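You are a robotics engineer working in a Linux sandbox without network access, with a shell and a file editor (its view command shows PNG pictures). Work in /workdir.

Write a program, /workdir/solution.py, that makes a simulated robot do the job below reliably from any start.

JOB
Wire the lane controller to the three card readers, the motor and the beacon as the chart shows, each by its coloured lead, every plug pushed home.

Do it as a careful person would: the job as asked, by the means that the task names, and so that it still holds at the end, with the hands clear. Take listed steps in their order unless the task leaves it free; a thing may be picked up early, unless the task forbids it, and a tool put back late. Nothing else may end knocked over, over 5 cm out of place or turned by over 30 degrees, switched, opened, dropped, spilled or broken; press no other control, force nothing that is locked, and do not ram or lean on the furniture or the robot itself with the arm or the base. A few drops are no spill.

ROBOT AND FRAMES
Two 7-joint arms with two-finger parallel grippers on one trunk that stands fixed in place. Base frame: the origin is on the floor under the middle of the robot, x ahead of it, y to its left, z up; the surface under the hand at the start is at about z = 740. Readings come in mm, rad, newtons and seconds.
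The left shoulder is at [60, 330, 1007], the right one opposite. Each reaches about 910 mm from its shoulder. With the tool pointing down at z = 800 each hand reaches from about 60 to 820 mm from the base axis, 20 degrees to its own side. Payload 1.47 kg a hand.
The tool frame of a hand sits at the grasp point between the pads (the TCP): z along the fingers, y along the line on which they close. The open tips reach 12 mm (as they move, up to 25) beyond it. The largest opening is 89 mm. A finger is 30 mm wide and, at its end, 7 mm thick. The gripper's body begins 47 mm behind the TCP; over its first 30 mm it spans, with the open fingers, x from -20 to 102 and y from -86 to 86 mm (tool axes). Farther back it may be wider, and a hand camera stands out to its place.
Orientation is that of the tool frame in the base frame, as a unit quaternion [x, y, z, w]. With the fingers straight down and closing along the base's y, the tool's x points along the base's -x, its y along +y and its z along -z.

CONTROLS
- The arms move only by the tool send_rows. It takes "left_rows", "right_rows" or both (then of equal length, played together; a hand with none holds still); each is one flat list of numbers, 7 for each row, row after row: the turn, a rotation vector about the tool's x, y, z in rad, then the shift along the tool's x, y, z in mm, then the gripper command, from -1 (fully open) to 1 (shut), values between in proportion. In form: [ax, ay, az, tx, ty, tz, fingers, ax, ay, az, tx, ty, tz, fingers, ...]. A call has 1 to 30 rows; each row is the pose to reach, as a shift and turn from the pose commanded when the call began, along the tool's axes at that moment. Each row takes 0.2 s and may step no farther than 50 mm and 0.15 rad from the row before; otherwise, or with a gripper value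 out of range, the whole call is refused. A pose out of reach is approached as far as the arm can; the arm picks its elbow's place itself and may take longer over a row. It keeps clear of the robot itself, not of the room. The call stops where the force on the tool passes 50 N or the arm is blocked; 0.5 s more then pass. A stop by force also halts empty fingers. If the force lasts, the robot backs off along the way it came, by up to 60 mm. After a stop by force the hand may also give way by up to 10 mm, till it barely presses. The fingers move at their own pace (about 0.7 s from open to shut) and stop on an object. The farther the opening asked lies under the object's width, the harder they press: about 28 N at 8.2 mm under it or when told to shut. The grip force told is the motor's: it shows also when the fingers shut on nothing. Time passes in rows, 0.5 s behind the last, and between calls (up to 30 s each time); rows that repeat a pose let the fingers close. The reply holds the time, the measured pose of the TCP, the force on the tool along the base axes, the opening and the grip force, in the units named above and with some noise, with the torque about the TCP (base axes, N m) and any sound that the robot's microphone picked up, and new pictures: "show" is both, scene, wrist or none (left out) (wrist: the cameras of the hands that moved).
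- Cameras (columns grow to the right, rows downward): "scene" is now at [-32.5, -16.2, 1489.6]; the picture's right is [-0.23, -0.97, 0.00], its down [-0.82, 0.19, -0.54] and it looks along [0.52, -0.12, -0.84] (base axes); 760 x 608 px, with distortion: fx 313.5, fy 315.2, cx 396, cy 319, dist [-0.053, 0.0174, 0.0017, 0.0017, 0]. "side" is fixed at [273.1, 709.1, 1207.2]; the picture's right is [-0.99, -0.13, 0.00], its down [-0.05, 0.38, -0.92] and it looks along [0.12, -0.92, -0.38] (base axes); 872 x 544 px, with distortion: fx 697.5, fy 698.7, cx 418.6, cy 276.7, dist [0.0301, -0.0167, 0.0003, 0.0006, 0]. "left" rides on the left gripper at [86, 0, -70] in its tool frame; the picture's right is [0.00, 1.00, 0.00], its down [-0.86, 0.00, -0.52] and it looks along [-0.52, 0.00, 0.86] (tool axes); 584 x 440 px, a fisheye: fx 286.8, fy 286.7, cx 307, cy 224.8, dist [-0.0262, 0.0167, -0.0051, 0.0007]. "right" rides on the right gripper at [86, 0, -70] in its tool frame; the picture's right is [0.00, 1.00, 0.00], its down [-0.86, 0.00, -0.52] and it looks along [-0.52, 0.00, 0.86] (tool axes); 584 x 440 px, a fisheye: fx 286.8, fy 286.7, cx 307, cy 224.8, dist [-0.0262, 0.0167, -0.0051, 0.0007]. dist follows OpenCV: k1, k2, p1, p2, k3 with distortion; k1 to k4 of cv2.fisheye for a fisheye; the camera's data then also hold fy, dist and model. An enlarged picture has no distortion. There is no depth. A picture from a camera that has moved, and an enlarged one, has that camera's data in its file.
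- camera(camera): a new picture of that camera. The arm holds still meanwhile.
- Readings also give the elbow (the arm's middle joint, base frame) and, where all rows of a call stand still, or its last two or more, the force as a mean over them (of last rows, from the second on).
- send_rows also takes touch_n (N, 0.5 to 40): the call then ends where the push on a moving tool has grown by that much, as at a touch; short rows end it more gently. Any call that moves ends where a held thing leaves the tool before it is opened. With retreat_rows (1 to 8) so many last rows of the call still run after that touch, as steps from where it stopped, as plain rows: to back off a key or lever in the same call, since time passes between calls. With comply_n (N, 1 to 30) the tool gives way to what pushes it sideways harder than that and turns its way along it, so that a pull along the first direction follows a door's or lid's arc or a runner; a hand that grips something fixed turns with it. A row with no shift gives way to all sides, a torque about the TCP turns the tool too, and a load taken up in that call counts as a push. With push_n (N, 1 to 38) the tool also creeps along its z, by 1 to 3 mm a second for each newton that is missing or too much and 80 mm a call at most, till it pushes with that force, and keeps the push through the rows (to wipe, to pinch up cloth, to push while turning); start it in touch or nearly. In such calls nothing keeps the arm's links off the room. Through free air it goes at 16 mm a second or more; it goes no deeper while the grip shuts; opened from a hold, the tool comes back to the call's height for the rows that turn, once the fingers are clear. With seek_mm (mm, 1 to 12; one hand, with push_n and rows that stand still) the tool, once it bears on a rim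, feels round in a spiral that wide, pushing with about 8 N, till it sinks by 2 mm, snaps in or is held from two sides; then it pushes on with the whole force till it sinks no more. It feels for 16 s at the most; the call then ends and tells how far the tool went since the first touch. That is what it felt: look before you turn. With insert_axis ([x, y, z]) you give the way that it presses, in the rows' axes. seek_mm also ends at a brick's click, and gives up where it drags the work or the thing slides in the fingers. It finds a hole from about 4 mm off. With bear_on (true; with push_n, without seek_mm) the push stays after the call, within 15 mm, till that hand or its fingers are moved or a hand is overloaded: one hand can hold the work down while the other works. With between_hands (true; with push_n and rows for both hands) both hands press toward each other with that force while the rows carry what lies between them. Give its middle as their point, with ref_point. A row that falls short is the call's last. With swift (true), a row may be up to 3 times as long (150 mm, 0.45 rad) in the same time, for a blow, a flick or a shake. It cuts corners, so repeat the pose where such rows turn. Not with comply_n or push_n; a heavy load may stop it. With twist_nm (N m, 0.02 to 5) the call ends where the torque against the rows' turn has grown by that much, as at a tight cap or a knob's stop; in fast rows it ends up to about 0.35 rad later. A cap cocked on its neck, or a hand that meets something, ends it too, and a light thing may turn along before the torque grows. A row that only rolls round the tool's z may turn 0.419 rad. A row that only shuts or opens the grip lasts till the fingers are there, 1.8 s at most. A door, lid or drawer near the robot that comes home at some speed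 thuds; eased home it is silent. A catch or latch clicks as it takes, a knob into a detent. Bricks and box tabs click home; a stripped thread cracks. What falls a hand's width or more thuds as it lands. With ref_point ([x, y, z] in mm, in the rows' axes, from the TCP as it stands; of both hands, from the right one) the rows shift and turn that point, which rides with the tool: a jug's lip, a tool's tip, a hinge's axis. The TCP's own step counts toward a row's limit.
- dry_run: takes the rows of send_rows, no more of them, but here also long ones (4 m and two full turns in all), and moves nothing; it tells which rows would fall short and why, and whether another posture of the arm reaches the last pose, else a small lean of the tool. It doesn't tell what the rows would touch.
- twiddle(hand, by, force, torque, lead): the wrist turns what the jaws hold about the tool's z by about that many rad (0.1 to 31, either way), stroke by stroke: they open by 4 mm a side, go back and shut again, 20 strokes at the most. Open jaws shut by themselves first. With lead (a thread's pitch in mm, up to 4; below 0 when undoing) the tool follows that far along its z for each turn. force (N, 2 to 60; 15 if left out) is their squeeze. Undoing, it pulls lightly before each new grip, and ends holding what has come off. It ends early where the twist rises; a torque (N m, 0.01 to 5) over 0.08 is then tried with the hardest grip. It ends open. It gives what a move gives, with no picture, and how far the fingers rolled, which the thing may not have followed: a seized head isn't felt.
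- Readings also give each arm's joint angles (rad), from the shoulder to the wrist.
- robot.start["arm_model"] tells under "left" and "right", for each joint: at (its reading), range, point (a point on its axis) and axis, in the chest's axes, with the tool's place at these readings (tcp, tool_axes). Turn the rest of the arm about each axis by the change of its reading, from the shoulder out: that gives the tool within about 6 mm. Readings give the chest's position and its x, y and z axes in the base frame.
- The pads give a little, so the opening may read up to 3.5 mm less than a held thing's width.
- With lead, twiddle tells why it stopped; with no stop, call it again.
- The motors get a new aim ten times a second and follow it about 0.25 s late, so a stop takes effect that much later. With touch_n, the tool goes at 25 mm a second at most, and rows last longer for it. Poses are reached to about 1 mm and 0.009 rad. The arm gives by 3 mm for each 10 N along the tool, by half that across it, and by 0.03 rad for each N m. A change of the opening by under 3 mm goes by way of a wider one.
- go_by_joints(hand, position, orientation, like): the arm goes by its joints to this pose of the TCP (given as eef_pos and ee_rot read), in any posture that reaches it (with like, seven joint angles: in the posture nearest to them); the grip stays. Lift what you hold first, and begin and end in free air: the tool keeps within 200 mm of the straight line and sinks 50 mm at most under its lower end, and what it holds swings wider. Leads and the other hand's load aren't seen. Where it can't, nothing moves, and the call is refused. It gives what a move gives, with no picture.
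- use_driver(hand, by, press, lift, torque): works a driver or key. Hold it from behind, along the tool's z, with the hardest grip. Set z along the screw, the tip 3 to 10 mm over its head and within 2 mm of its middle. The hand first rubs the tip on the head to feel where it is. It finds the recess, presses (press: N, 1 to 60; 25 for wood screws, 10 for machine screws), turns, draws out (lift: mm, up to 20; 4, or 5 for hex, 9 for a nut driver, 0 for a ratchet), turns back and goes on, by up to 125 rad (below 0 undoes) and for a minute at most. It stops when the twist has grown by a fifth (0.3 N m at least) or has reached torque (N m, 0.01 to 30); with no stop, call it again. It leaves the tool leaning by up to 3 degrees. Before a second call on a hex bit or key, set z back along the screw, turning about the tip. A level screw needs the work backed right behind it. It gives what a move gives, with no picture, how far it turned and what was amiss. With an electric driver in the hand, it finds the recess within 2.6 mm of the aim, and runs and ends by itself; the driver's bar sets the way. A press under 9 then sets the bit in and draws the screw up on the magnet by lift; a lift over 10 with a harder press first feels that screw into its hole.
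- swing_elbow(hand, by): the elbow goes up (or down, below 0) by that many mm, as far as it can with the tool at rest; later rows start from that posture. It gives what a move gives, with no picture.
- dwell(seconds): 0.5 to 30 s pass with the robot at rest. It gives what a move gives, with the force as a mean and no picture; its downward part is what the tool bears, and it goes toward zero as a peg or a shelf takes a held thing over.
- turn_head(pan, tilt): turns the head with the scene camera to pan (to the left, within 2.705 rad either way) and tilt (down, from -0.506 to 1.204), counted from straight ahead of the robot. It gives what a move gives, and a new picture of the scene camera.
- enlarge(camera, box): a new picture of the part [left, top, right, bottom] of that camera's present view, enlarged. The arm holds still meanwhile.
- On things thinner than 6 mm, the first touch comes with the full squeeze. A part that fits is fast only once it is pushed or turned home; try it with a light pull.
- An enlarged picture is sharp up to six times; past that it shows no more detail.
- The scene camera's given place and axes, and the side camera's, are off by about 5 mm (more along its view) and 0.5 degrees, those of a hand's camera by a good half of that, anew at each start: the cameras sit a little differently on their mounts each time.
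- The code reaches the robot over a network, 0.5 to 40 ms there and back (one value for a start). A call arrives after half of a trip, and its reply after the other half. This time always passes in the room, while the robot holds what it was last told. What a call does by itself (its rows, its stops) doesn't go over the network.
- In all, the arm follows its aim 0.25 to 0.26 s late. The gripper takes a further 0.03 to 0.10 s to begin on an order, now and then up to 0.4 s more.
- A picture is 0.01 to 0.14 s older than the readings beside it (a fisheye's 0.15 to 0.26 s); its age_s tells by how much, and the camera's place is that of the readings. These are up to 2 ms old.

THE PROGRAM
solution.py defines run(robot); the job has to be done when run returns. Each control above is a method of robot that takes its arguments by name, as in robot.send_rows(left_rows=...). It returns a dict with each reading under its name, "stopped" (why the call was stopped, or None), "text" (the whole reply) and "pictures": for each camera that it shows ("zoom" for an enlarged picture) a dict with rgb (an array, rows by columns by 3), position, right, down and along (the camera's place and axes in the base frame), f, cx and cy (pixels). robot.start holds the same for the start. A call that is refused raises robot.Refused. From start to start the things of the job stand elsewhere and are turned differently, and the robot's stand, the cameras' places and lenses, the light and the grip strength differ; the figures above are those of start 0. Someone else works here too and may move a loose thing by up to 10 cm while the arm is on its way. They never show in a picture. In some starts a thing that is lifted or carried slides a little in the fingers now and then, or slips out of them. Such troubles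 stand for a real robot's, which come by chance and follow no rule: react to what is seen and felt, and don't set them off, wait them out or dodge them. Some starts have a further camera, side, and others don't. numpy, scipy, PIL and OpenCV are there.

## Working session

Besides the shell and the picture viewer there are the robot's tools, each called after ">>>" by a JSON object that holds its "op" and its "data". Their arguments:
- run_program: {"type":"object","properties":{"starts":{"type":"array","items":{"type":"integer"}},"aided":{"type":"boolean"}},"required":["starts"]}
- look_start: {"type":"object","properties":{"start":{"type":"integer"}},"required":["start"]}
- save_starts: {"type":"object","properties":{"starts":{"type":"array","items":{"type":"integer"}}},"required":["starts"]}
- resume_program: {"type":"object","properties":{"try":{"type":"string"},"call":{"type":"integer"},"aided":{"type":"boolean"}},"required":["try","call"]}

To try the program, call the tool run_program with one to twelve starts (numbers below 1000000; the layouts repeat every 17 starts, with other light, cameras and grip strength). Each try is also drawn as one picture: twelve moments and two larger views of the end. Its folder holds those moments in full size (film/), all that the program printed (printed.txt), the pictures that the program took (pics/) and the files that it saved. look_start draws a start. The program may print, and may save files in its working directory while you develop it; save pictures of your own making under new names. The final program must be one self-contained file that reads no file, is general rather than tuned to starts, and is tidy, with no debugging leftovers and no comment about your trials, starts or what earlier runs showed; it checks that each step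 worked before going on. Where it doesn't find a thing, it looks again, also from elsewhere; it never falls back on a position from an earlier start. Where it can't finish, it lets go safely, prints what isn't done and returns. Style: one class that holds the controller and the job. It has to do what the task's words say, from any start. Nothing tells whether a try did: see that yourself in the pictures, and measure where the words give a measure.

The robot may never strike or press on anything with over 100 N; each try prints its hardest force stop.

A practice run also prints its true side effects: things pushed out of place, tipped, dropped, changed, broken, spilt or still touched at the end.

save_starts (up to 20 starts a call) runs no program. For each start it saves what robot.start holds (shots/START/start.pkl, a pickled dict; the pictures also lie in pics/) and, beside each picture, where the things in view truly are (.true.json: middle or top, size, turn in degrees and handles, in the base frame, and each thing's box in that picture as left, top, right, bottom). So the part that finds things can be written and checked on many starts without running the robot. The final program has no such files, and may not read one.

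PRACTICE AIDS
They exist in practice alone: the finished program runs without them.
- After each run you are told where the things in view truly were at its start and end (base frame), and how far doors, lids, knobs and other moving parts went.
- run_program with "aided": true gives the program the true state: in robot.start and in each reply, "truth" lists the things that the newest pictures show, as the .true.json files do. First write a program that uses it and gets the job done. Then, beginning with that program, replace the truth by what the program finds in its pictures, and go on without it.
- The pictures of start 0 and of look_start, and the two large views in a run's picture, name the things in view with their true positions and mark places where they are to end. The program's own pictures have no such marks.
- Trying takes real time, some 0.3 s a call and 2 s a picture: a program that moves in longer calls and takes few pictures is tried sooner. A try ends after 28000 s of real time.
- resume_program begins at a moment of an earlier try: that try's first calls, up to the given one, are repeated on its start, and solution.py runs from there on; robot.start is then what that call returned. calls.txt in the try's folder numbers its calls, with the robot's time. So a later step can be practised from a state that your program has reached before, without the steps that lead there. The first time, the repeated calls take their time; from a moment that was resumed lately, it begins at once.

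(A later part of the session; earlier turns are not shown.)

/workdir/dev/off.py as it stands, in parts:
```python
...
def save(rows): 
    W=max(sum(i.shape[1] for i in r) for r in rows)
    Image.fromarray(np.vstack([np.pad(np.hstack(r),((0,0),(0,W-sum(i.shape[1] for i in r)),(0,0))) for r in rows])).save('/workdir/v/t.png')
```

>>> {"op": "run_program", "data": {"starts": [238012,255013,272014,289015,306016,34006,34009,34010,34011,34003,34005,34007]}}

```text
start 238012: the program ran to its end; ended at 622 s after 324 calls; force stops 0; side effects: none; picture: runs/053_start238012/film.png
truly, at the start (base frame, mm): yellow lead middle [624.0, 260.0, 743.0]; yellow plug middle [662.0, 126.0, 747.0], turned -156.0 degrees; yellow plug middle [698.0, 142.0, 747.0], turned -156.0 degrees; green lead middle [471.0, 200.0, 744.0]; green plug middle [424.0, 70.0, 747.0], turned 167.0 degrees; green plug middle [462.0, 61.0, 747.0], turned 167.0 degrees; blue lead middle [442.0, 295.0, 744.0]; blue plug middle [503.0, 156.0, 747.0], turned -150.0 degrees; blue plug middle [539.0, 168.0, 747.0], turned -149.0 degrees; red lead middle [511.0, -146.0, 743.0]; red plug middle [435.0, -32.0, 747.0], turned 25.0 degrees; red plug middle [471.0, -15.0, 747.0], turned 25.0 degrees; orange lead middle [623.0, -246.0, 743.0]; orange plug middle [581.0, -115.0, 747.0], turned 9.0 degrees; orange plug middle [621.0, -109.0, 747.0], turned 9.0 degrees
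truly, at the end (base frame, mm): yellow lead middle [586.0, 205.0, 758.0]; yellow plug middle [702.0, 122.0, 780.0], turned -90.0 degrees; yellow plug middle [702.0, 300.0, 780.0], turned -90.0 degrees; green lead middle [608.0, 179.0, 761.0]; green plug middle [702.0, 77.0, 780.0], turned -91.0 degrees; green plug middle [702.0, 220.0, 780.0], turned -90.0 degrees; blue lead middle [610.0, 211.0, 761.0]; blue plug middle [702.0, 380.0, 780.0], turned -89.0 degrees; blue plug middle [702.0, 31.0, 780.0], turned -92.0 degrees; red lead middle [601.0, -161.0, 759.0]; red plug middle [701.0, -16.0, 780.0], turned -90.0 degrees; red plug middle [701.0, -300.0, 781.0], turned -90.0 degrees; orange lead middle [570.0, -134.0, 757.0]; orange plug middle [701.0, -62.0, 780.0], turned -89.0 degrees; orange plug middle [700.0, -180.0, 780.0], turned -90.0 degrees
Setback: the left hand has no room there.
Setback: a lead lies across the blue plug.
Done: every plug is home.

start 255013: the program ran to its end; ended at 656 s after 337 calls; force stops 0; side effects: none; picture: runs/053_start255013/film.png
truly, at the start (base frame, mm): yellow lead middle [560.0, 117.0, 743.0]; yellow plug middle [560.0, -23.0, 747.0], turned -172.0 degrees; yellow plug middle [599.0, -17.0, 747.0], turned -172.0 degrees; green lead middle [321.0, 36.0, 743.0]; green plug middle [311.0, -103.0, 747.0], turned -176.0 degrees; green plug middle [351.0, -100.0, 747.0], turned -176.0 degrees; blue lead middle [472.0, 138.0, 743.0]; blue plug middle [398.0, 0.0, 747.0], turned 159.0 degrees; blue plug middle [436.0, -14.0, 747.0], turned 159.0 degrees; red lead middle [362.0, -356.0, 743.0]; red plug middle [387.0, -221.0, 747.0], turned -19.0 degrees; red plug middle [425.0, -234.0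, 747.0], turned -19.0 degrees; orange lead middle [566.0, -346.0, 743.0]; orange plug middle [541.0, -216.0, 747.0], turned 12.0 degrees; orange plug middle [580.0, -207.0, 747.0], turned 12.0 degrees
truly, at the end (base frame, mm): yellow lead middle [491.0, 74.0, 759.0]; yellow plug middle [602.0, 150.0, 780.0], turned -90.0 degrees; yellow plug middle [602.0, -27.0, 780.0], turned -92.0 degrees; green lead middle [470.0, 1.0, 760.0]; green plug middle [602.0, -73.0, 781.0], turned -91.0 degrees; green plug middle [602.0, 70.0, 780.0], turned -90.0 degrees; blue lead middle [480.0, 57.0, 760.0]; blue plug middle [602.0, -119.0, 780.0], turned -90.0 degrees; blue plug middle [602.0, 230.0, 780.0], turned -90.0 degrees; red lead middle [489.0, -307.0, 762.0]; red plug middle [601.0, -166.0, 781.0], turned -90.0 degrees; red plug middle [601.0, -450.0, 781.0], turned -90.0 degrees; orange lead middle [482.0, -259.0, 759.0]; orange plug middle [601.0, -330.0, 780.0], turned -90.0 degrees; orange plug middle [601.0, -212.0, 780.0], turned -90.0 degrees
Done: every plug is home.

start 272014: the program ran to its end; ended at 635 s after 315 calls; force stops 0; side effects: none; picture: runs/053_start272014/film.png
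truly, at the start (base frame, mm): yellow lead middle [625.0, 139.0, 743.0]; yellow plug middle [589.0, 5.0, 747.0], turned 174.0 degrees; yellow plug middle [629.0, 0.0, 747.0], turned 174.0 degrees; green lead middle [448.0, 20.0, 743.0]; green plug middle [411.0, -114.0, 747.0], turned 173.0 degrees; green plug middle [451.0, -119.0, 747.0], turned 173.0 degrees; blue lead middle [525.0, 132.0, 743.0]; blue plug middle [501.0, -23.0, 747.0], turned 179.0 degrees; blue plug middle [541.0, -24.0, 747.0], turned 179.0 degrees; red lead middle [599.0, -244.0, 743.0]; red plug middle [522.0, -131.0, 747.0], turned 26.0 degrees; red plug middle [559.0, -114.0, 747.0], turned 26.0 degrees; orange lead middle [590.0, -449.0, 743.0]; orange plug middle [637.0, -320.0, 747.0], turned -29.0 degrees; orange plug middle [673.0, -340.0, 747.0], turned -29.0 degrees
truly, at the end (base frame, mm): yellow lead middle [575.0, 72.0, 760.0]; yellow plug middle [702.0, -27.0, 780.0], turned -91.0 degrees; yellow plug middle [702.0, 150.0, 780.0], turned -90.0 degrees; green lead middle [570.0, 1.0, 761.0]; green plug middle [702.0, -74.0, 781.0], turned -90.0 degrees; green plug middle [702.0, 70.0, 780.0], turned -90.0 degrees; blue lead middle [580.0, 61.0, 757.0]; blue plug middle [702.0, -119.0, 781.0], turned -91.0 degrees; blue plug middle [702.0, 230.0, 780.0], turned -90.0 degrees; red lead middle [631.0, -311.0, 767.0]; red plug middle [701.0, -166.0, 781.0], turned -90.0 degrees; red plug middle [701.0, -450.0, 781.0], turned -90.0 degrees; orange lead middle [609.0, -323.0, 764.0]; orange plug middle [701.0, -330.0, 780.0], turned -90.0 degrees; orange plug middle [701.0, -212.0, 780.0], turned -88.0 degrees
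Setback: the right hand met something.
Done: every plug is home.

start 289015: the program ran to its end; ended at 566 s after 287 calls; force stops 0; side effects: none; picture: runs/053_start289015/film.png
truly, at the start (base frame, mm): yellow lead middle [509.0, 173.0, 745.0]; yellow plug middle [584.0, 57.0, 747.0], turned -138.0 degrees; yellow plug middle [615.0, 82.0, 747.0], turned -142.0 degrees; green lead middle [414.0, 50.0, 743.0]; green plug middle [398.0, -81.0, 747.0], turned 168.0 degrees; green plug middle [437.0, -89.0, 747.0], turned 168.0 degrees; blue lead middle [510.0, 142.0, 744.0]; blue plug middle [446.0, -1.0, 747.0], turned 164.0 degrees; blue plug middle [485.0, -13.0, 747.0], turned 164.0 degrees; red lead middle [524.0, -382.0, 743.0]; red plug middle [437.0, -276.0, 747.0], turned 31.0 degrees; red plug middle [471.0, -255.0, 747.0], turned 31.0 degrees; orange lead middle [627.0, -212.0, 743.0]; orange plug middle [581.0, -90.0, 747.0], turned 23.0 degrees; orange plug middle [618.0, -74.0, 747.0], turned 23.0 degrees
truly, at the end (base frame, mm): yellow lead middle [560.0, 128.0, 765.0]; yellow plug middle [652.0, 23.0, 780.0], turned -92.0 degrees; yellow plug middle [652.0, 200.0, 780.0], turned -90.0 degrees; green lead middle [523.0, 34.0, 762.0]; green plug middle [652.0, -24.0, 781.0], turned -90.0 degrees; green plug middle [652.0, 120.0, 780.0], turned -90.0 degrees; blue lead middle [565.0, 110.0, 766.0]; blue plug middle [652.0, -70.0, 781.0], turned -91.0 degrees; blue plug middle [653.0, 280.0, 780.0], turned -90.0 degrees; red lead middle [539.0, -259.0, 762.0]; red plug middle [650.0, -116.0, 781.0], turned -90.0 degrees; red plug middle [650.0, -400.0, 780.0], turned -90.0 degrees; orange lead middle [546.0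, -256.0, 760.0]; orange plug middle [650.0, -280.0, 780.0], turned -90.0 degrees; orange plug middle [650.0, -162.0, 781.0], turned -90.0 degrees
Done: every plug is home.

start 306016: the program ran to its end; ended at 542 s after 271 calls; force stops 0; side effects: none; picture: runs/053_start306016/film.png
truly, at the start (base frame, mm): yellow lead middle [668.0, 256.0, 743.0]; yellow plug middle [605.0, 137.0, 747.0], turned 150.0 degrees; yellow plug middle [639.0, 117.0, 747.0], turned 150.0 degrees; green lead middle [470.0, 258.0, 743.0]; green plug middle [435.0, 124.0, 747.0], turned 173.0 degrees; green plug middle [474.0, 119.0, 747.0], turned 173.0 degrees; blue lead middle [534.0, 221.0, 743.0]; blue plug middle [510.0, 66.0, 747.0], turned 179.0 degrees; blue plug middle [550.0, 65.0, 747.0], turned 179.0 degrees; red lead middle [572.0, -241.0, 744.0]; red plug middle [476.0, -139.0, 747.0], turned 30.0 degrees; red plug middle [520.0, -115.0, 747.0], turned 34.0 degrees; orange lead middle [519.0, -150.0, 743.0]; orange plug middle [508.0, -12.0, 747.0], turned -7.0 degrees; orange plug middle [548.0, -18.0, 747.0], turned -2.0 degrees
truly, at the end (base frame, mm): yellow lead middle [641.0, 228.0, 774.0]; yellow plug middle [702.0, 73.0, 780.0], turned -92.0 degrees; yellow plug middle [702.0, 250.0, 780.0], turned -90.0 degrees; green lead middle [570.0, 101.0, 760.0]; green plug middle [702.0, 26.0, 780.0], turned -90.0 degrees; green plug middle [702.0, 170.0, 780.0], turned -90.0 degrees; blue lead middle [583.0, 157.0, 757.0]; blue plug middle [702.0, -20.0, 780.0], turned -90.0 degrees; blue plug middle [702.0, 330.0, 780.0], turned -90.0 degrees; red lead middle [589.0, -208.0, 760.0]; red plug middle [701.0, -66.0, 780.0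], turned -90.0 degrees; red plug middle [701.0, -350.0, 781.0], turned -90.0 degrees; orange lead middle [569.0, -174.0, 760.0]; orange plug middle [701.0, -112.0, 781.0], turned -90.0 degrees; orange plug middle [701.0, -230.0, 780.0], turned -90.0 degrees
Done: every plug is home.

start 34006: the program ran to its end; ended at 582 s after 300 calls; force stops 0; side effects: none; picture: runs/053_start34006/film.png
truly, at the start (base frame, mm): yellow lead middle [685.0, 290.0, 751.0]; yellow plug middle [641.0, 162.0, 747.0], turned 163.0 degrees; yellow plug middle [680.0, 150.0, 747.0], turned 163.0 degrees; green lead middle [384.0, 303.0, 740.0]; green plug middle [431.0, 172.0, 747.0], turned -152.0 degrees; green plug middle [466.0, 190.0, 747.0], turned -152.0 degrees; blue lead middle [601.0, 261.0, 743.0]; blue plug middle [521.0, 127.0, 747.0], turned 157.0 degrees; blue plug middle [557.0, 111.0, 747.0], turned 157.0 degrees; red lead middle [502.0, -267.0, 743.0]; red plug middle [492.0, -130.0, 747.0], turned -4.0 degrees; red plug middle [532.0, -133.0, 747.0], turned -4.0 degrees; orange lead middle [584.0, -121.0, 743.0]; orange plug middle [592.0, 18.0, 747.0], turned -19.0 degrees; orange plug middle [630.0, 5.0, 747.0], turned -19.0 degrees
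truly, at the end (base frame, mm): yellow lead middle [597.0, 229.0, 758.0]; yellow plug middle [702.0, 300.0, 780.0], turned -89.0 degrees; yellow plug middle [702.0, 123.0, 780.0], turned -91.0 degrees; green lead middle [570.0, 151.0, 761.0]; green plug middle [702.0, 76.0, 780.0], turned -90.0 degrees; green plug middle [702.0, 221.0, 780.0], turned -90.0 degrees; blue lead middle [601.0, 207.0, 762.0]; blue plug middle [702.0, 30.0, 780.0], turned -90.0 degrees; blue plug middle [702.0, 380.0, 780.0], turned -90.0 degrees; red lead middle [604.0, -176.0, 759.0]; red plug middle [701.0, -16.0, 780.0], turned -89.0 degrees; red plug middle [701.0, -300.0, 780.0], turned -90.0 degrees; orange lead middle [573.0, -129.0, 759.0]; orange plug middle [701.0, -62.0, 781.0], turned -90.0 degrees; orange plug middle [701.0, -180.0, 781.0], turned -90.0 degrees
Done: every plug is home.

start 34009: the program ran to its end; ended at 705 s after 358 calls; force stops 0; side effects: none; picture: runs/053_start34009/film.png
truly, at the start (base frame, mm): yellow lead middle [531.0, 165.0, 743.0]; yellow plug middle [523.0, 26.0, 747.0], turned -175.0 degrees; yellow plug middle [563.0, 30.0, 747.0], turned -175.0 degrees; green lead middle [352.0, 215.0, 743.0]; green plug middle [339.0, 77.0, 747.0], turned -177.0 degrees; green plug middle [379.0, 79.0, 747.0], turned -177.0 degrees; blue lead middle [478.0, 58.0, 743.0]; blue plug middle [519.0, -47.0, 747.0], turned 153.0 degrees; blue plug middle [555.0, -65.0, 747.0], turned 153.0 degrees; red lead middle [359.0, -270.0, 743.0]; red plug middle [390.0, -136.0, 747.0], turned -22.0 degrees; red plug middle [428.0, -151.0, 747.0], turned -21.0 degrees; orange lead middle [593.0, -270.0, 743.0]; orange plug middle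 [551.0, -150.0, 747.0], turned 30.0 degrees; orange plug middle [585.0, -131.0, 747.0], turned 30.0 degrees
truly, at the end (base frame, mm): yellow lead middle [487.0, 111.0, 756.0]; yellow plug middle [602.0, 200.0, 780.0], turned -89.0 degrees; yellow plug middle [602.0, 22.0, 780.0], turned -91.0 degrees; green lead middle [470.0, 50.0, 759.0]; green plug middle [602.0, -24.0, 781.0], turned -90.0 degrees; green plug middle [603.0, 120.0, 780.0], turned -90.0 degrees; blue lead middle [518.0, 92.0, 761.0]; blue plug middle [602.0, 280.0, 780.0], turned -90.0 degrees; blue plug middle [603.0, -70.0, 780.0], turned -90.0 degrees; red lead middle [488.0, -258.0, 763.0]; red plug middle [600.0, -116.0, 781.0], turned -90.0 degrees; red plug middle [600.0, -400.0, 781.0], turned -90.0 degrees; orange lead middle [479.0, -232.0, 758.0]; orange plug middle [601.0, -280.0, 780.0], turned -90.0 degrees; orange plug middle [601.0, -162.0, 780.0], turned -90.0 degrees
Setback: the right hand met something.
Done: every plug is home.

start 34010: the program ran to its end; ended at 636 s after 326 calls; force stops 0; side effects: none; picture: runs/053_start34010/film.png
truly, at the start (base frame, mm): yellow lead middle [650.0, 191.0, 743.0]; yellow plug middle [632.0, 53.0, 747.0], turned -179.0 degrees; yellow plug middle [672.0, 54.0, 747.0], turned -179.0 degrees; green lead middle [478.0, 383.0, 745.0]; green plug middle [427.0, 254.0, 747.0], turned 171.0 degrees; green plug middle [465.0, 245.0, 747.0], turned 164.0 degrees; blue lead middle [494.0, 339.0, 753.0]; blue plug middle [514.0, 185.0, 748.0], turned -120.0 degrees; blue plug middle [555.0, 198.0, 748.0], turned -114.0 degrees; red lead middle [372.0, -70.0, 736.0]; red plug middle [430.0, 54.0,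 747.0], turned -34.0 degrees; red plug middle [463.0, 31.0, 747.0], turned -34.0 degrees; orange lead middle [642.0, -183.0, 743.0]; orange plug middle [577.0, -66.0, 747.0], turned 28.0 degrees; orange plug middle [612.0, -47.0, 747.0], turned 28.0 degrees
truly, at the end (base frame, mm): yellow lead middle [651.0, 308.0, 760.0]; yellow plug middle [702.0, 350.0, 780.0], turned -90.0 degrees; yellow plug middle [702.0, 172.0, 781.0], turned -90.0 degrees; green lead middle [570.0, 202.0, 757.0]; green plug middle [702.0, 126.0, 780.0], turned -91.0 degrees; green plug middle [702.0, 270.0, 780.0], turned -90.0 degrees; blue lead middle [602.0, 256.0, 768.0]; blue plug middle [702.0, 80.0, 781.0], turned 90.0 degrees; blue plug middle [702.0, 430.0, 780.0], turned 91.0 degrees; red lead middle [589.0, -108.0, 762.0]; red plug middle [700.0, 34.0, 781.0], turned -90.0 degrees; red plug middle [701.0, -250.0, 780.0], turned -90.0 degrees; orange lead middle [570.0, -65.0, 758.0]; orange plug middle [700.0, -12.0, 781.0], turned -90.0 degrees; orange plug middle [700.0, -130.0, 781.0], turned -90.0 degrees
Setback: a lead lies across the blue plug.
Done: every plug is home.

start 34011: the program ran to its end; ended at 533 s after 283 calls; force stops 0; side effects: none; picture: runs/053_start34011/film.png
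truly, at the start (base frame, mm): yellow lead middle [498.0, 185.0, 743.0]; yellow plug middle [532.0, 47.0, 747.0], turned -160.0 degrees; yellow plug middle [567.0, 67.0, 747.0], turned -155.0 degrees; green lead middle [395.0, 205.0, 744.0]; green plug middle [336.0, 79.0, 747.0], turned 160.0 degrees; green plug middle [371.0, 69.0, 749.0], turned 161.0 degrees; blue lead middle [402.0, 94.0, 743.0]; blue plug middle [476.0, -43.0, 747.0], turned -145.0 degrees; blue plug middle [510.0, -20.0, 747.0], turned -145.0 degrees; red lead middle [413.0, -206.0, 743.0]; red plug middle [354.0, -82.0, 747.0], turned 17.0 degrees; red plug middle [392.0, -71.0, 747.0], turned 17.0 degrees; orange lead middle [514.0, -317.0, 743.0]; orange plug middle [498.0, -180.0, 747.0], turned -2.0 degrees; orange plug middle [538.0, -181.0, 747.0], turned -2.0 degrees
truly, at the end (base frame, mm): yellow lead middle [474.0, 163.0, 756.0]; yellow plug middle [602.0, 72.0, 780.0], turned -90.0 degrees; yellow plug middle [602.0, 250.0, 780.0], turned -90.0 degrees; green lead middle [470.0, 98.0, 761.0]; green plug middle [602.0, 26.0, 781.0], turned -90.0 degrees; green plug middle [602.0, 170.0, 781.0], turned -90.0 degrees; blue lead middle [480.0, 156.0, 759.0]; blue plug middle [602.0, -19.0, 780.0], turned -90.0 degrees; blue plug middle [602.0, 330.0, 780.0], turned -89.0 degrees; red lead middle [499.0, -212.0, 759.0]; red plug middle [600.0, -66.0, 781.0], turned -90.0 degrees; red plug middle [601.0, -350.0, 781.0], turned -90.0 degrees; orange lead middle [470.0, -184.0, 757.0]; orange plug middle [601.0, -112.0, 780.0], turned -88.0 degrees; orange plug middle [601.0, -230.0, 780.0], turned -90.0 degrees
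Setback: the green plug didn't snap home.
Done: every plug is home.

start 34003: the program ran to its end; ended at 535 s after 271 calls; force stops 0; side effects: none; picture: runs/053_start34003/film.png
truly, at the start (base frame, mm): yellow lead middle [596.0, 38.0, 743.0]; yellow plug middle [600.0, -103.0, 747.0], turned -151.0 degrees; yellow plug middle [635.0, -84.0, 747.0], turned -151.0 degrees; green lead middle [452.0, 238.0, 743.0]; green plug middle [452.0, 98.0, 747.0], turned -172.0 degrees; green plug middle [491.0, 104.0, 747.0], turned -172.0 degrees; blue lead middle [552.0, 148.0, 743.0]; blue plug middle [527.0, -7.0, 747.0], turned 178.0 degrees; blue plug middle [567.0, -8.0, 747.0], turned 178.0 degrees; red lead middle [482.0, -255.0, 743.0]; red plug middle [490.0, -118.0, 747.0], turned -12.0 degrees; red plug middle [529.0, -126.0, 747.0], turned -12.0 degrees; orange lead middle [616.0, -335.0, 743.0]; orange plug middle [559.0, -210.0, 747.0], turned 16.0 degrees; orange plug middle [598.0, -199.0, 747.0], turned 16.0 degrees
truly, at the end (base frame, mm): yellow lead middle [604.0, 110.0, 760.0]; yellow plug middle [702.0, 22.0, 780.0], turned -90.0 degrees; yellow plug middle [702.0, 200.0, 780.0], turned -89.0 degrees; green lead middle [570.0, 50.0, 761.0]; green plug middle [702.0, -24.0, 781.0], turned -90.0 degrees; green plug middle [702.0, 120.0, 780.0], turned -90.0 degrees; blue lead middle [603.0, 127.0, 759.0]; blue plug middle [702.0, -69.0, 780.0], turned -92.0 degrees; blue plug middle [702.0, 280.0, 780.0], turned -90.0 degrees; red lead middle [588.0, -258.0, 763.0]; red plug middle [700.0, -116.0, 781.0], turned -90.0 degrees; red plug middle [701.0, -400.0, 781.0], turned -90.0 degrees; orange lead middle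 [570.0, -230.0, 757.0]; orange plug middle [700.0, -162.0, 780.0], turned -88.0 degrees; orange plug middle [701.0, -280.0, 780.0], turned -90.0 degrees
Done: every plug is home.

start 34005: the program ran to its end; ended at 548 s after 285 calls; force stops 0; side effects: none; picture: runs/053_start34005/film.png
truly, at the start (base frame, mm): yellow lead middle [499.0, 94.0, 743.0]; yellow plug middle [539.0, -40.0, 747.0], turned -154.0 degrees; yellow plug middle [575.0, -21.0, 747.0], turned -156.0 degrees; green lead middle [309.0, 163.0, 743.0]; green plug middle [311.0, 24.0, 747.0], turned -171.0 degrees; green plug middle [351.0, 30.0, 747.0], turned -171.0 degrees; blue lead middle [456.0, 191.0, 744.0]; blue plug middle [397.0, 47.0, 747.0], turned 165.0 degrees; blue plug middle [433.0, 36.0, 747.0], turned 171.0 degrees; red lead middle [327.0, -243.0, 743.0]; red plug middle [324.0, -106.0, 747.0], turned -7.0 degrees; red plug middle [364.0, -111.0, 747.0], turned -7.0 degrees; orange lead middle [502.0, -398.0, 743.0]; orange plug middle [502.0, -261.0, 747.0], turned -8.0 degrees; orange plug middle [542.0, -267.0, 747.0], turned -8.0 degrees
truly, at the end (base frame, mm): yellow lead middle [494.0, 118.0, 758.0]; yellow plug middle [602.0, 200.0, 780.0], turned -89.0 degrees; yellow plug middle [602.0, 22.0, 780.0], turned -90.0 degrees; green lead middle [470.0, 50.0, 760.0]; green plug middle [602.0, -24.0, 781.0], turned -90.0 degrees; green plug middle [602.0, 120.0, 780.0], turned -90.0 degrees; blue lead middle [480.0, 106.0, 759.0]; blue plug middle [602.0, -70.0, 780.0], turned -90.0 degrees; blue plug middle [602.0, 280.0, 780.0], turned -90.0 degrees; red lead middle [488.0, -258.0, 763.0]; red plug middle [601.0, -116.0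, 781.0], turned -90.0 degrees; red plug middle [601.0, -400.0, 781.0], turned -90.0 degrees; orange lead middle [469.0, -222.0, 758.0]; orange plug middle [601.0, -162.0, 781.0], turned -90.0 degrees; orange plug middle [601.0, -280.0, 780.0], turned -90.0 degrees
Done: every plug is home.

start 34007: the program ran to its end; ended at 534 s after 271 calls; force stops 0; side effects: none; picture: runs/053_start34007/film.png
truly, at the start (base frame, mm): yellow lead middle [466.0, 182.0, 743.0]; yellow plug middle [500.0, 45.0, 747.0], turned -144.0 degrees; yellow plug middle [532.0, 68.0, 747.0], turned -144.0 degrees; green lead middle [316.0, 181.0, 743.0]; green plug middle [327.0, 42.0, 747.0], turned -167.0 degrees; green plug middle [366.0, 51.0, 747.0], turned -167.0 degrees; blue lead middle [399.0, 280.0, 743.0]; blue plug middle [396.0, 124.0, 747.0], turned -174.0 degrees; blue plug middle [436.0, 128.0, 747.0], turned -174.0 degrees; red lead middle [459.0, -141.0, 743.0]; red plug middle [387.0, -24.0, 747.0], turned 21.0 degrees; red plug middle [424.0, -9.0, 747.0], turned 23.0 degrees; orange lead middle [423.0, -201.0, 745.0]; orange plug middle [483.0, -81.0, 747.0], turned -35.0 degrees; orange plug middle [516.0, -96.0, 747.0], turned -37.0 degrees
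truly, at the end (base frame, mm): yellow lead middle [479.0, 213.0, 763.0]; yellow plug middle [602.0, 122.0, 780.0], turned -90.0 degrees; yellow plug middle [602.0, 300.0, 780.0], turned -89.0 degrees; green lead middle [474.0, 180.0, 777.0]; green plug middle [603.0, 76.0, 780.0], turned -90.0 degrees; green plug middle [602.0, 220.0, 780.0], turned -90.0 degrees; blue lead middle [480.0, 205.0, 777.0]; blue plug middle [602.0, 30.0, 780.0], turned -91.0 degrees; blue plug middle [602.0, 380.0, 780.0], turned -89.0 degrees; red lead middle [509.0, -157.0, 767.0]; red plug middle [600.0, -16.0, 781.0], turned -90.0 degrees; red plug middle [600.0, -300.0, 781.0], turned -90.0 degrees; orange lead middle [475.0, -148.0, 756.0]; orange plug middle [600.0, -63.0, 780.0], turned -88.0 degrees; orange plug middle [601.0, -180.0, 780.0], turned -90.0 degrees
Done: every plug is home.
```

```bash
cd /workdir && md5sum solution.py && cmp solution.py runs/053_start34007/solution.py && echo same && grep -n "open(\|pickle\|truth\|time\." solution.py; grep -h "" runs/053_*/printed.txt | sort | uniq -c
rm -f v/t.png; python3 - <<'E'
import glob,numpy as np
from PIL import Image, ImageDraw
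T=[]
for r in sorted(glob.glob('/workdir/runs/053_*')):
    P=sorted(glob.glob(r+'/pics/*_zoom.png'),key=lambda p:int(p.split('/')[-1].split('_')[0]))[-2:]
    ims=[Image.open(p).convert('RGB') for p in P]
    ims=[im.crop((0,0,im.size[0],int(im.size[1]*0.62))).resize((420,210)) for im in ims]
    ImageDraw.Draw(ims[0]).text((3,3),r.split('start')[-1],fill=(255,0,255))
    T.append(np.hstack([np.array(i) for i in ims]))
Image.fromarray(np.vstack([np.hstack(T[i:i+2]) for i in range(0,12,2)])).save('/workdir/v/t.png')
E
```

```text
10792cf1d32d5c735d0cfe69c3f55eba  solution.py
same
     12 Done: every plug is home.
      2 Setback: a lead lies across the blue plug.
      1 Setback: the green plug didn't snap home.
      1 Setback: the left hand has no room there.
      2 Setback: the right hand met something.
```

View /workdir/v/t.png

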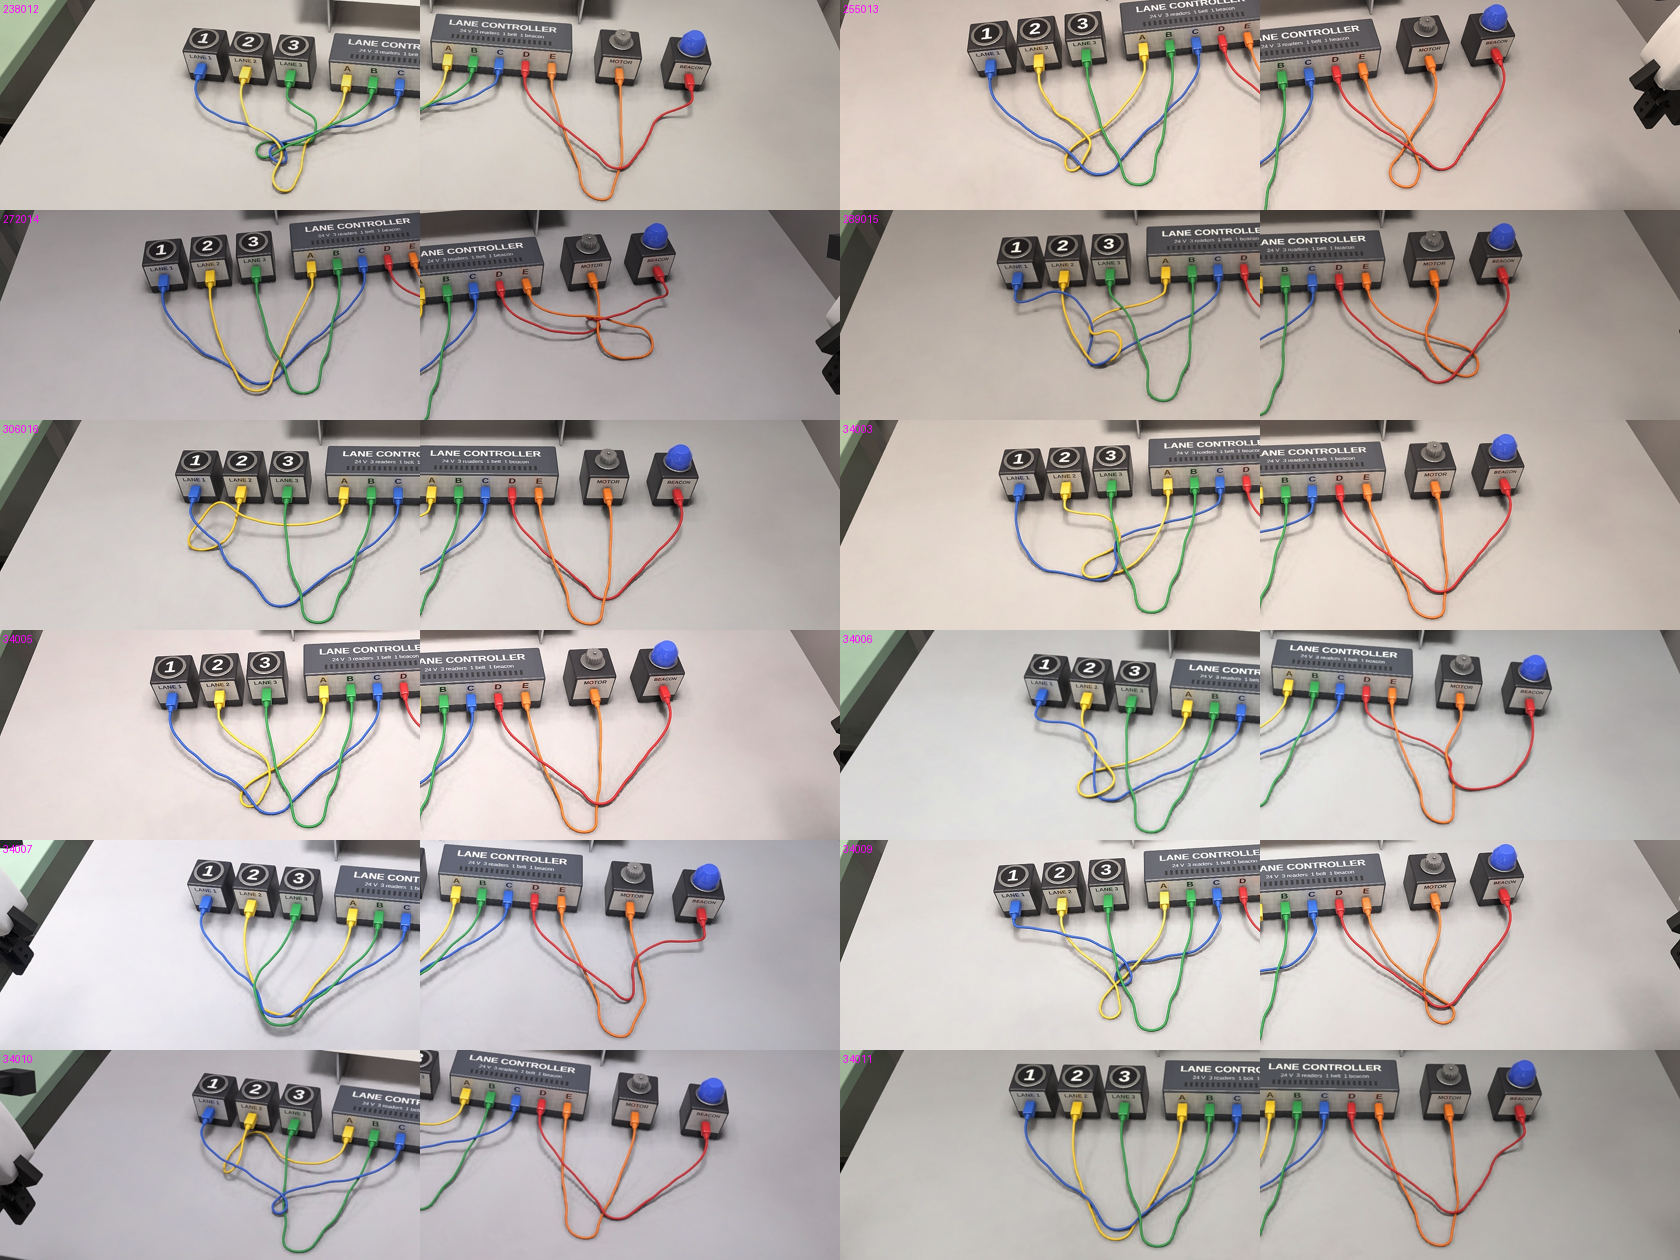

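>>> {"op": "run_program", "data": {"starts": [51000,34001,34002,34004,34008]}}

```text
start 51000: the program ran to its end; ended at 589 s after 301 calls; force stops 0; side effects: none; picture: runs/054_start51000/film.png
truly, at the start (base frame, mm): yellow lead middle [485.0, 57.0, 743.0]; yellow plug middle [472.0, -81.0, 747.0], turned -177.0 degrees; yellow plug middle [512.0, -79.0, 747.0], turned -177.0 degrees; green lead middle [318.0, -9.0, 747.0]; green plug middle [281.0, -141.0, 747.0], turned 172.0 degrees; green plug middle [320.0, -147.0, 747.0], turned 172.0 degrees; blue lead middle [317.0, 145.0, 743.0]; blue plug middle [359.0, -6.0, 747.0], turned -157.0 degrees; blue plug middle [396.0, 10.0, 747.0], turned -157.0 degrees; red lead middle [338.0, -366.0, 743.0]; red plug middle [328.0, -229.0, 747.0], turned -4.0 degrees; red plug middle [368.0, -232.0, 747.0], turned -4.0 degrees; orange lead middle [397.0, -296.0, 743.0]; orange plug middle [420.0, -158.0, 747.0], turned -37.0 degrees; orange plug middle [452.0, -182.0, 747.0], turned -37.0 degrees
truly, at the end (base frame, mm): yellow lead middle [444.0, 69.0, 761.0]; yellow plug middle [552.0, 150.0, 780.0], turned -90.0 degrees; yellow plug middle [552.0, -28.0, 781.0], turned -90.0 degrees; green lead middle [419.0, 1.0, 762.0]; green plug middle [552.0, -74.0, 781.0], turned -90.0 degrees; green plug middle [552.0, 70.0, 780.0], turned -90.0 degrees; blue lead middle [430.0, 55.0, 758.0]; blue plug middle [552.0, -120.0, 780.0], turned -90.0 degrees; blue plug middle [552.0, 230.0, 780.0], turned -90.0 degrees; red lead middle [438.0, -308.0, 762.0]; red plug middle [551.0, -166.0, 781.0], turned -90.0 degrees; red plug middle [551.0, -450.0, 780.0], turned -90.0 degrees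; orange lead middle [423.0, -294.0, 758.0]; orange plug middle [551.0, -212.0, 781.0], turned -90.0 degrees; orange plug middle [551.0, -330.0, 780.0], turned -90.0 degrees
Setback: a lead lies across the blue plug.
Done: every plug is home.

start 34001: the program ran to its end; ended at 640 s after 317 calls; force stops 0; side effects: none; picture: runs/054_start34001/film.png
truly, at the start (base frame, mm): yellow lead middle [666.0, 214.0, 743.0]; yellow plug middle [644.0, 76.0, 747.0], turned 176.0 degrees; yellow plug middle [674.0, 79.0, 747.0], turned 180.0 degrees; green lead middle [492.0, 24.0, 743.0]; green plug middle [456.0, -95.0, 747.0], turned 147.0 degrees; green plug middle [490.0, -116.0, 747.0], turned 147.0 degrees; blue lead middle [590.0, 236.0, 743.0]; blue plug middle [520.0, 96.0, 747.0], turned 161.0 degrees; blue plug middle [558.0, 83.0, 747.0], turned 161.0 degrees; red lead middle [583.0, -204.0, 743.0]; red plug middle [594.0, -67.0, 747.0], turned -13.0 degrees; red plug middle [631.0, -77.0, 747.0], turned -15.0 degrees; orange lead middle [613.0, -321.0, 743.0]; orange plug middle [651.0, -189.0, 747.0], turned -17.0 degrees; orange plug middle [675.0, -202.0, 747.0], turned -28.0 degrees
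truly, at the end (base frame, mm): yellow lead middle [587.0, 117.0, 759.0]; yellow plug middle [702.0, 200.0, 780.0], turned -90.0 degrees; yellow plug middle [702.0, 22.0, 781.0], turned -90.0 degrees; green lead middle [573.0, 30.0, 760.0]; green plug middle [702.0, -23.0, 781.0], turned -91.0 degrees; green plug middle [702.0, 120.0, 780.0], turned -90.0 degrees; blue lead middle [579.0, 107.0, 758.0]; blue plug middle [702.0, -69.0, 780.0], turned -91.0 degrees; blue plug middle [702.0, 280.0, 780.0], turned -89.0 degrees; red lead middle [590.0, -253.0, 761.0]; red plug middle [700.0, -116.0, 781.0], turned -90.0 degrees; red plug middle [701.0, -400.0, 780.0], turned -90.0 degrees; orange lead middle [582.0, -253.0, 758.0]; orange plug middle [700.0, -280.0, 781.0], turned -91.0 degrees; orange plug middle [701.0, -162.0, 780.0], turned -89.0 degrees
Done: every plug is home.

start 34002: the program ran to its end; ended at 605 s after 304 calls; force stops 0; side effects: none; picture: runs/054_start34002/film.png
truly, at the start (base frame, mm): yellow lead middle [542.0, 330.0, 743.0]; yellow plug middle [560.0, 192.0, 747.0], turned -165.0 degrees; yellow plug middle [598.0, 203.0, 747.0], turned -165.0 degrees; green lead middle [374.0, 264.0, 744.0]; green plug middle [322.0, 140.0, 747.0], turned 176.0 degrees; green plug middle [363.0, 120.0, 747.0], turned 167.0 degrees; blue lead middle [398.0, 288.0, 745.0]; blue plug middle [420.0, 132.0, 747.0], turned -166.0 degrees; blue plug middle [458.0, 144.0, 747.0], turned -165.0 degrees; red lead middle [441.0, -117.0, 743.0]; red plug middle [387.0, 10.0, 747.0], turned 15.0 degrees; red plug middle [426.0, 20.0, 747.0], turned 15.0 degrees; orange lead middle [523.0, -95.0, 743.0]; orange plug middle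 [522.0, 42.0, 747.0], turned -8.0 degrees; orange plug middle [562.0, 37.0, 747.0], turned -8.0 degrees
truly, at the end (base frame, mm): yellow lead middle [493.0, 283.0, 756.0]; yellow plug middle [602.0, 351.0, 780.0], turned -90.0 degrees; yellow plug middle [602.0, 173.0, 780.0], turned -91.0 degrees; green lead middle [470.0, 203.0, 762.0]; green plug middle [602.0, 126.0, 781.0], turned -90.0 degrees; green plug middle [602.0, 270.0, 780.0], turned -90.0 degrees; blue lead middle [507.0, 259.0, 763.0]; blue plug middle [602.0, 80.0, 780.0], turned -91.0 degrees; blue plug middle [602.0, 430.0, 780.0], turned -90.0 degrees; red lead middle [505.0, -110.0, 774.0]; red plug middle [600.0, 34.0, 781.0], turned -90.0 degrees; red plug middle [601.0, -250.0, 781.0], turned -90.0 degrees; orange lead middle [517.0, -138.0, 777.0]; orange plug middle [600.0, -130.0, 780.0], turned -90.0 degrees; orange plug middle [601.0, -12.0, 780.0], turned -89.0 degrees
Done: every plug is home.

start 34004: the program ran to its end; ended at 688 s after 333 calls; force stops 0; side effects: none; picture: runs/054_start34004/film.png
truly, at the start (base frame, mm): yellow lead middle [582.0, 287.0, 743.0]; yellow plug middle [535.0, 164.0, 747.0], turned 154.0 degrees; yellow plug middle [571.0, 146.0, 747.0], turned 154.0 degrees; green lead middle [278.0, 52.0, 739.0]; green plug middle [326.0, -79.0, 747.0], turned -152.0 degrees; green plug middle [361.0, -60.0, 747.0], turned -152.0 degrees; blue lead middle [525.0, 130.0, 743.0]; blue plug middle [556.0, 17.0, 747.0], turned 154.0 degrees; blue plug middle [592.0, 0.0, 747.0], turned 154.0 degrees; red lead middle [517.0, -323.0, 743.0]; red plug middle [488.0, -189.0, 747.0], turned 4.0 degrees; red plug middle [528.0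, -186.0, 747.0], turned 4.0 degrees; orange lead middle [425.0, -151.0, 743.0]; orange plug middle [411.0, -14.0, 747.0], turned -3.0 degrees; orange plug middle [451.0, -16.0, 747.0], turned -3.0 degrees
truly, at the end (base frame, mm): yellow lead middle [487.0, 162.0, 759.0]; yellow plug middle [602.0, 250.0, 780.0], turned -89.0 degrees; yellow plug middle [602.0, 72.0, 780.0], turned -90.0 degrees; green lead middle [470.0, 100.0, 760.0]; green plug middle [602.0, 26.0, 781.0], turned -90.0 degrees; green plug middle [602.0, 170.0, 780.0], turned -90.0 degrees; blue lead middle [505.0, 163.0, 760.0]; blue plug middle [602.0, 330.0, 780.0], turned -91.0 degrees; blue plug middle [602.0, -20.0, 780.0], turned -91.0 degrees; red lead middle [489.0, -208.0, 760.0]; red plug middle [600.0, -66.0, 781.0], turned -90.0 degrees; red plug middle [601.0, -350.0, 780.0], turned -90.0 degrees; orange lead middle [469.0, -174.0, 760.0]; orange plug middle [601.0, -112.0, 781.0], turned -90.0 degrees; orange plug middle [601.0, -230.0, 781.0], turned -90.0 degrees
Done: every plug is home.

start 34008: the program ran to its end; ended at 538 s after 269 calls; force stops 0; side effects: none; picture: runs/054_start34008/film.png
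truly, at the start (base frame, mm): yellow lead middle [468.0, 156.0, 743.0]; yellow plug middle [447.0, 19.0, 747.0], turned 179.0 degrees; yellow plug middle [487.0, 18.0, 747.0], turned -179.0 degrees; green lead middle [309.0, 228.0, 743.0]; green plug middle [279.0, 92.0, 747.0], turned 176.0 degrees; green plug middle [319.0, 89.0, 747.0], turned 176.0 degrees; blue lead middle [503.0, 68.0, 743.0]; blue plug middle [441.0, -76.0, 747.0], turned 164.0 degrees; blue plug middle [480.0, -87.0, 747.0], turned 164.0 degrees; red lead middle [421.0, -306.0, 743.0]; red plug middle [396.0, -171.0, 747.0], turned 2.0 degrees; red plug middle [436.0, -169.0, 747.0], turned 2.0 degrees; orange lead middle [330.0, -149.0, 743.0]; orange plug middle [356.0, -14.0, 747.0], turned -19.0 degrees; orange plug middle [394.0, -27.0, 747.0], turned -19.0 degrees
truly, at the end (base frame, mm): yellow lead middle [432.0, 174.0, 758.0]; yellow plug middle [552.0, 73.0, 780.0], turned -92.0 degrees; yellow plug middle [552.0, 250.0, 780.0], turned -90.0 degrees; green lead middle [419.0, 102.0, 763.0]; green plug middle [552.0, 26.0, 781.0], turned -90.0 degrees; green plug middle [552.0, 170.0, 780.0], turned -90.0 degrees; blue lead middle [476.0, 145.0, 767.0]; blue plug middle [552.0, -20.0, 780.0], turned -90.0 degrees; blue plug middle [552.0, 330.0, 780.0], turned -89.0 degrees; red lead middle [439.0, -208.0, 761.0]; red plug middle [551.0, -66.0, 780.0], turned -90.0 degrees; red plug middle [550.0, -350.0, 781.0], turned -90.0 degrees; orange lead middle [419.0, -174.0, 760.0]; orange plug middle [551.0, -112.0, 781.0], turned -90.0 degrees; orange plug middle [550.0, -230.0, 781.0], turned -90.0 degrees
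Done: every plug is home.
```

```bash
cd /workdir && cmp solution.py runs/054_start34008/solution.py && echo same; grep -c Setback runs/05[34]_*/printed.txt | grep -v ":0"; cat runs/05[34]_*/printed.txt | sort | uniq -c
rm -f v/t.png; python3 - <<'E'
import glob,numpy as np
from PIL import Image, ImageDraw
T=[]
for r in sorted(glob.glob('/workdir/runs/054_*')):
    P=sorted(glob.glob(r+'/pics/*_zoom.png'),key=lambda p:int(p.split('/')[-1].split('_')[0]))[-2:]
    ims=[Image.open(p).convert('RGB') for p in P]
    ims=[im.crop((0,0,im.size[0],int(im.size[1]*0.62))).resize((420,210)) for im in ims]
    ImageDraw.Draw(ims[0]).text((3,3),r.split('start')[-1],fill=(255,0,255))
    T.append(np.hstack([np.array(i) for i in ims]))
T.append(T[0]*0)
Image.fromarray(np.vstack([np.hstack(T[i:i+2]) for i in range(0,6,2)])).save('/workdir/v/t.png')
E
```

```text
same
runs/053_start238012/printed.txt:2
runs/053_start272014/printed.txt:1
runs/053_start34009/printed.txt:1
runs/053_start34010/printed.txt:1
runs/053_start34011/printed.txt:1
runs/054_start51000/printed.txt:1
     17 Done: every plug is home.
      3 Setback: a lead lies across the blue plug.
      1 Setback: the green plug didn't snap home.
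      1 Setback: the left hand has no room there.
      2 Setback: the right hand met something.
```

View /workdir/v/t.png

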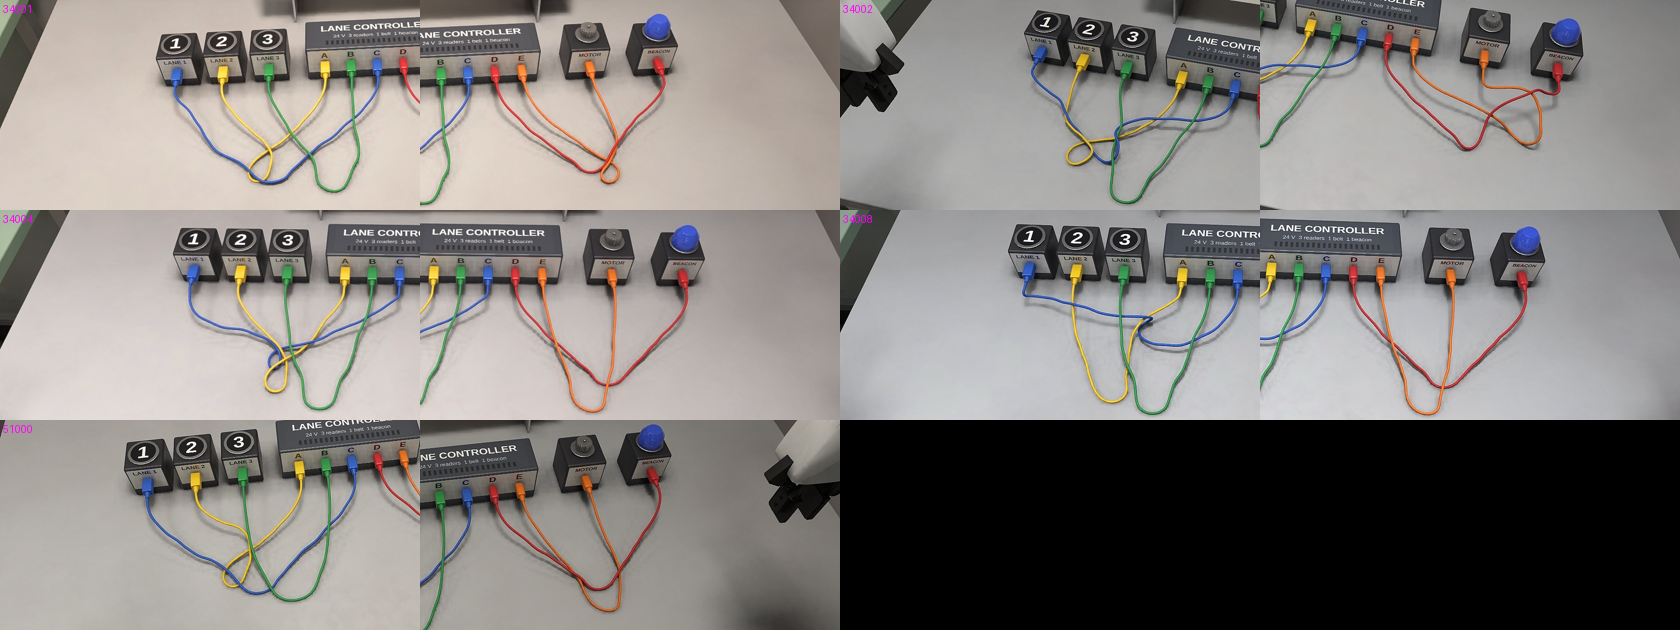

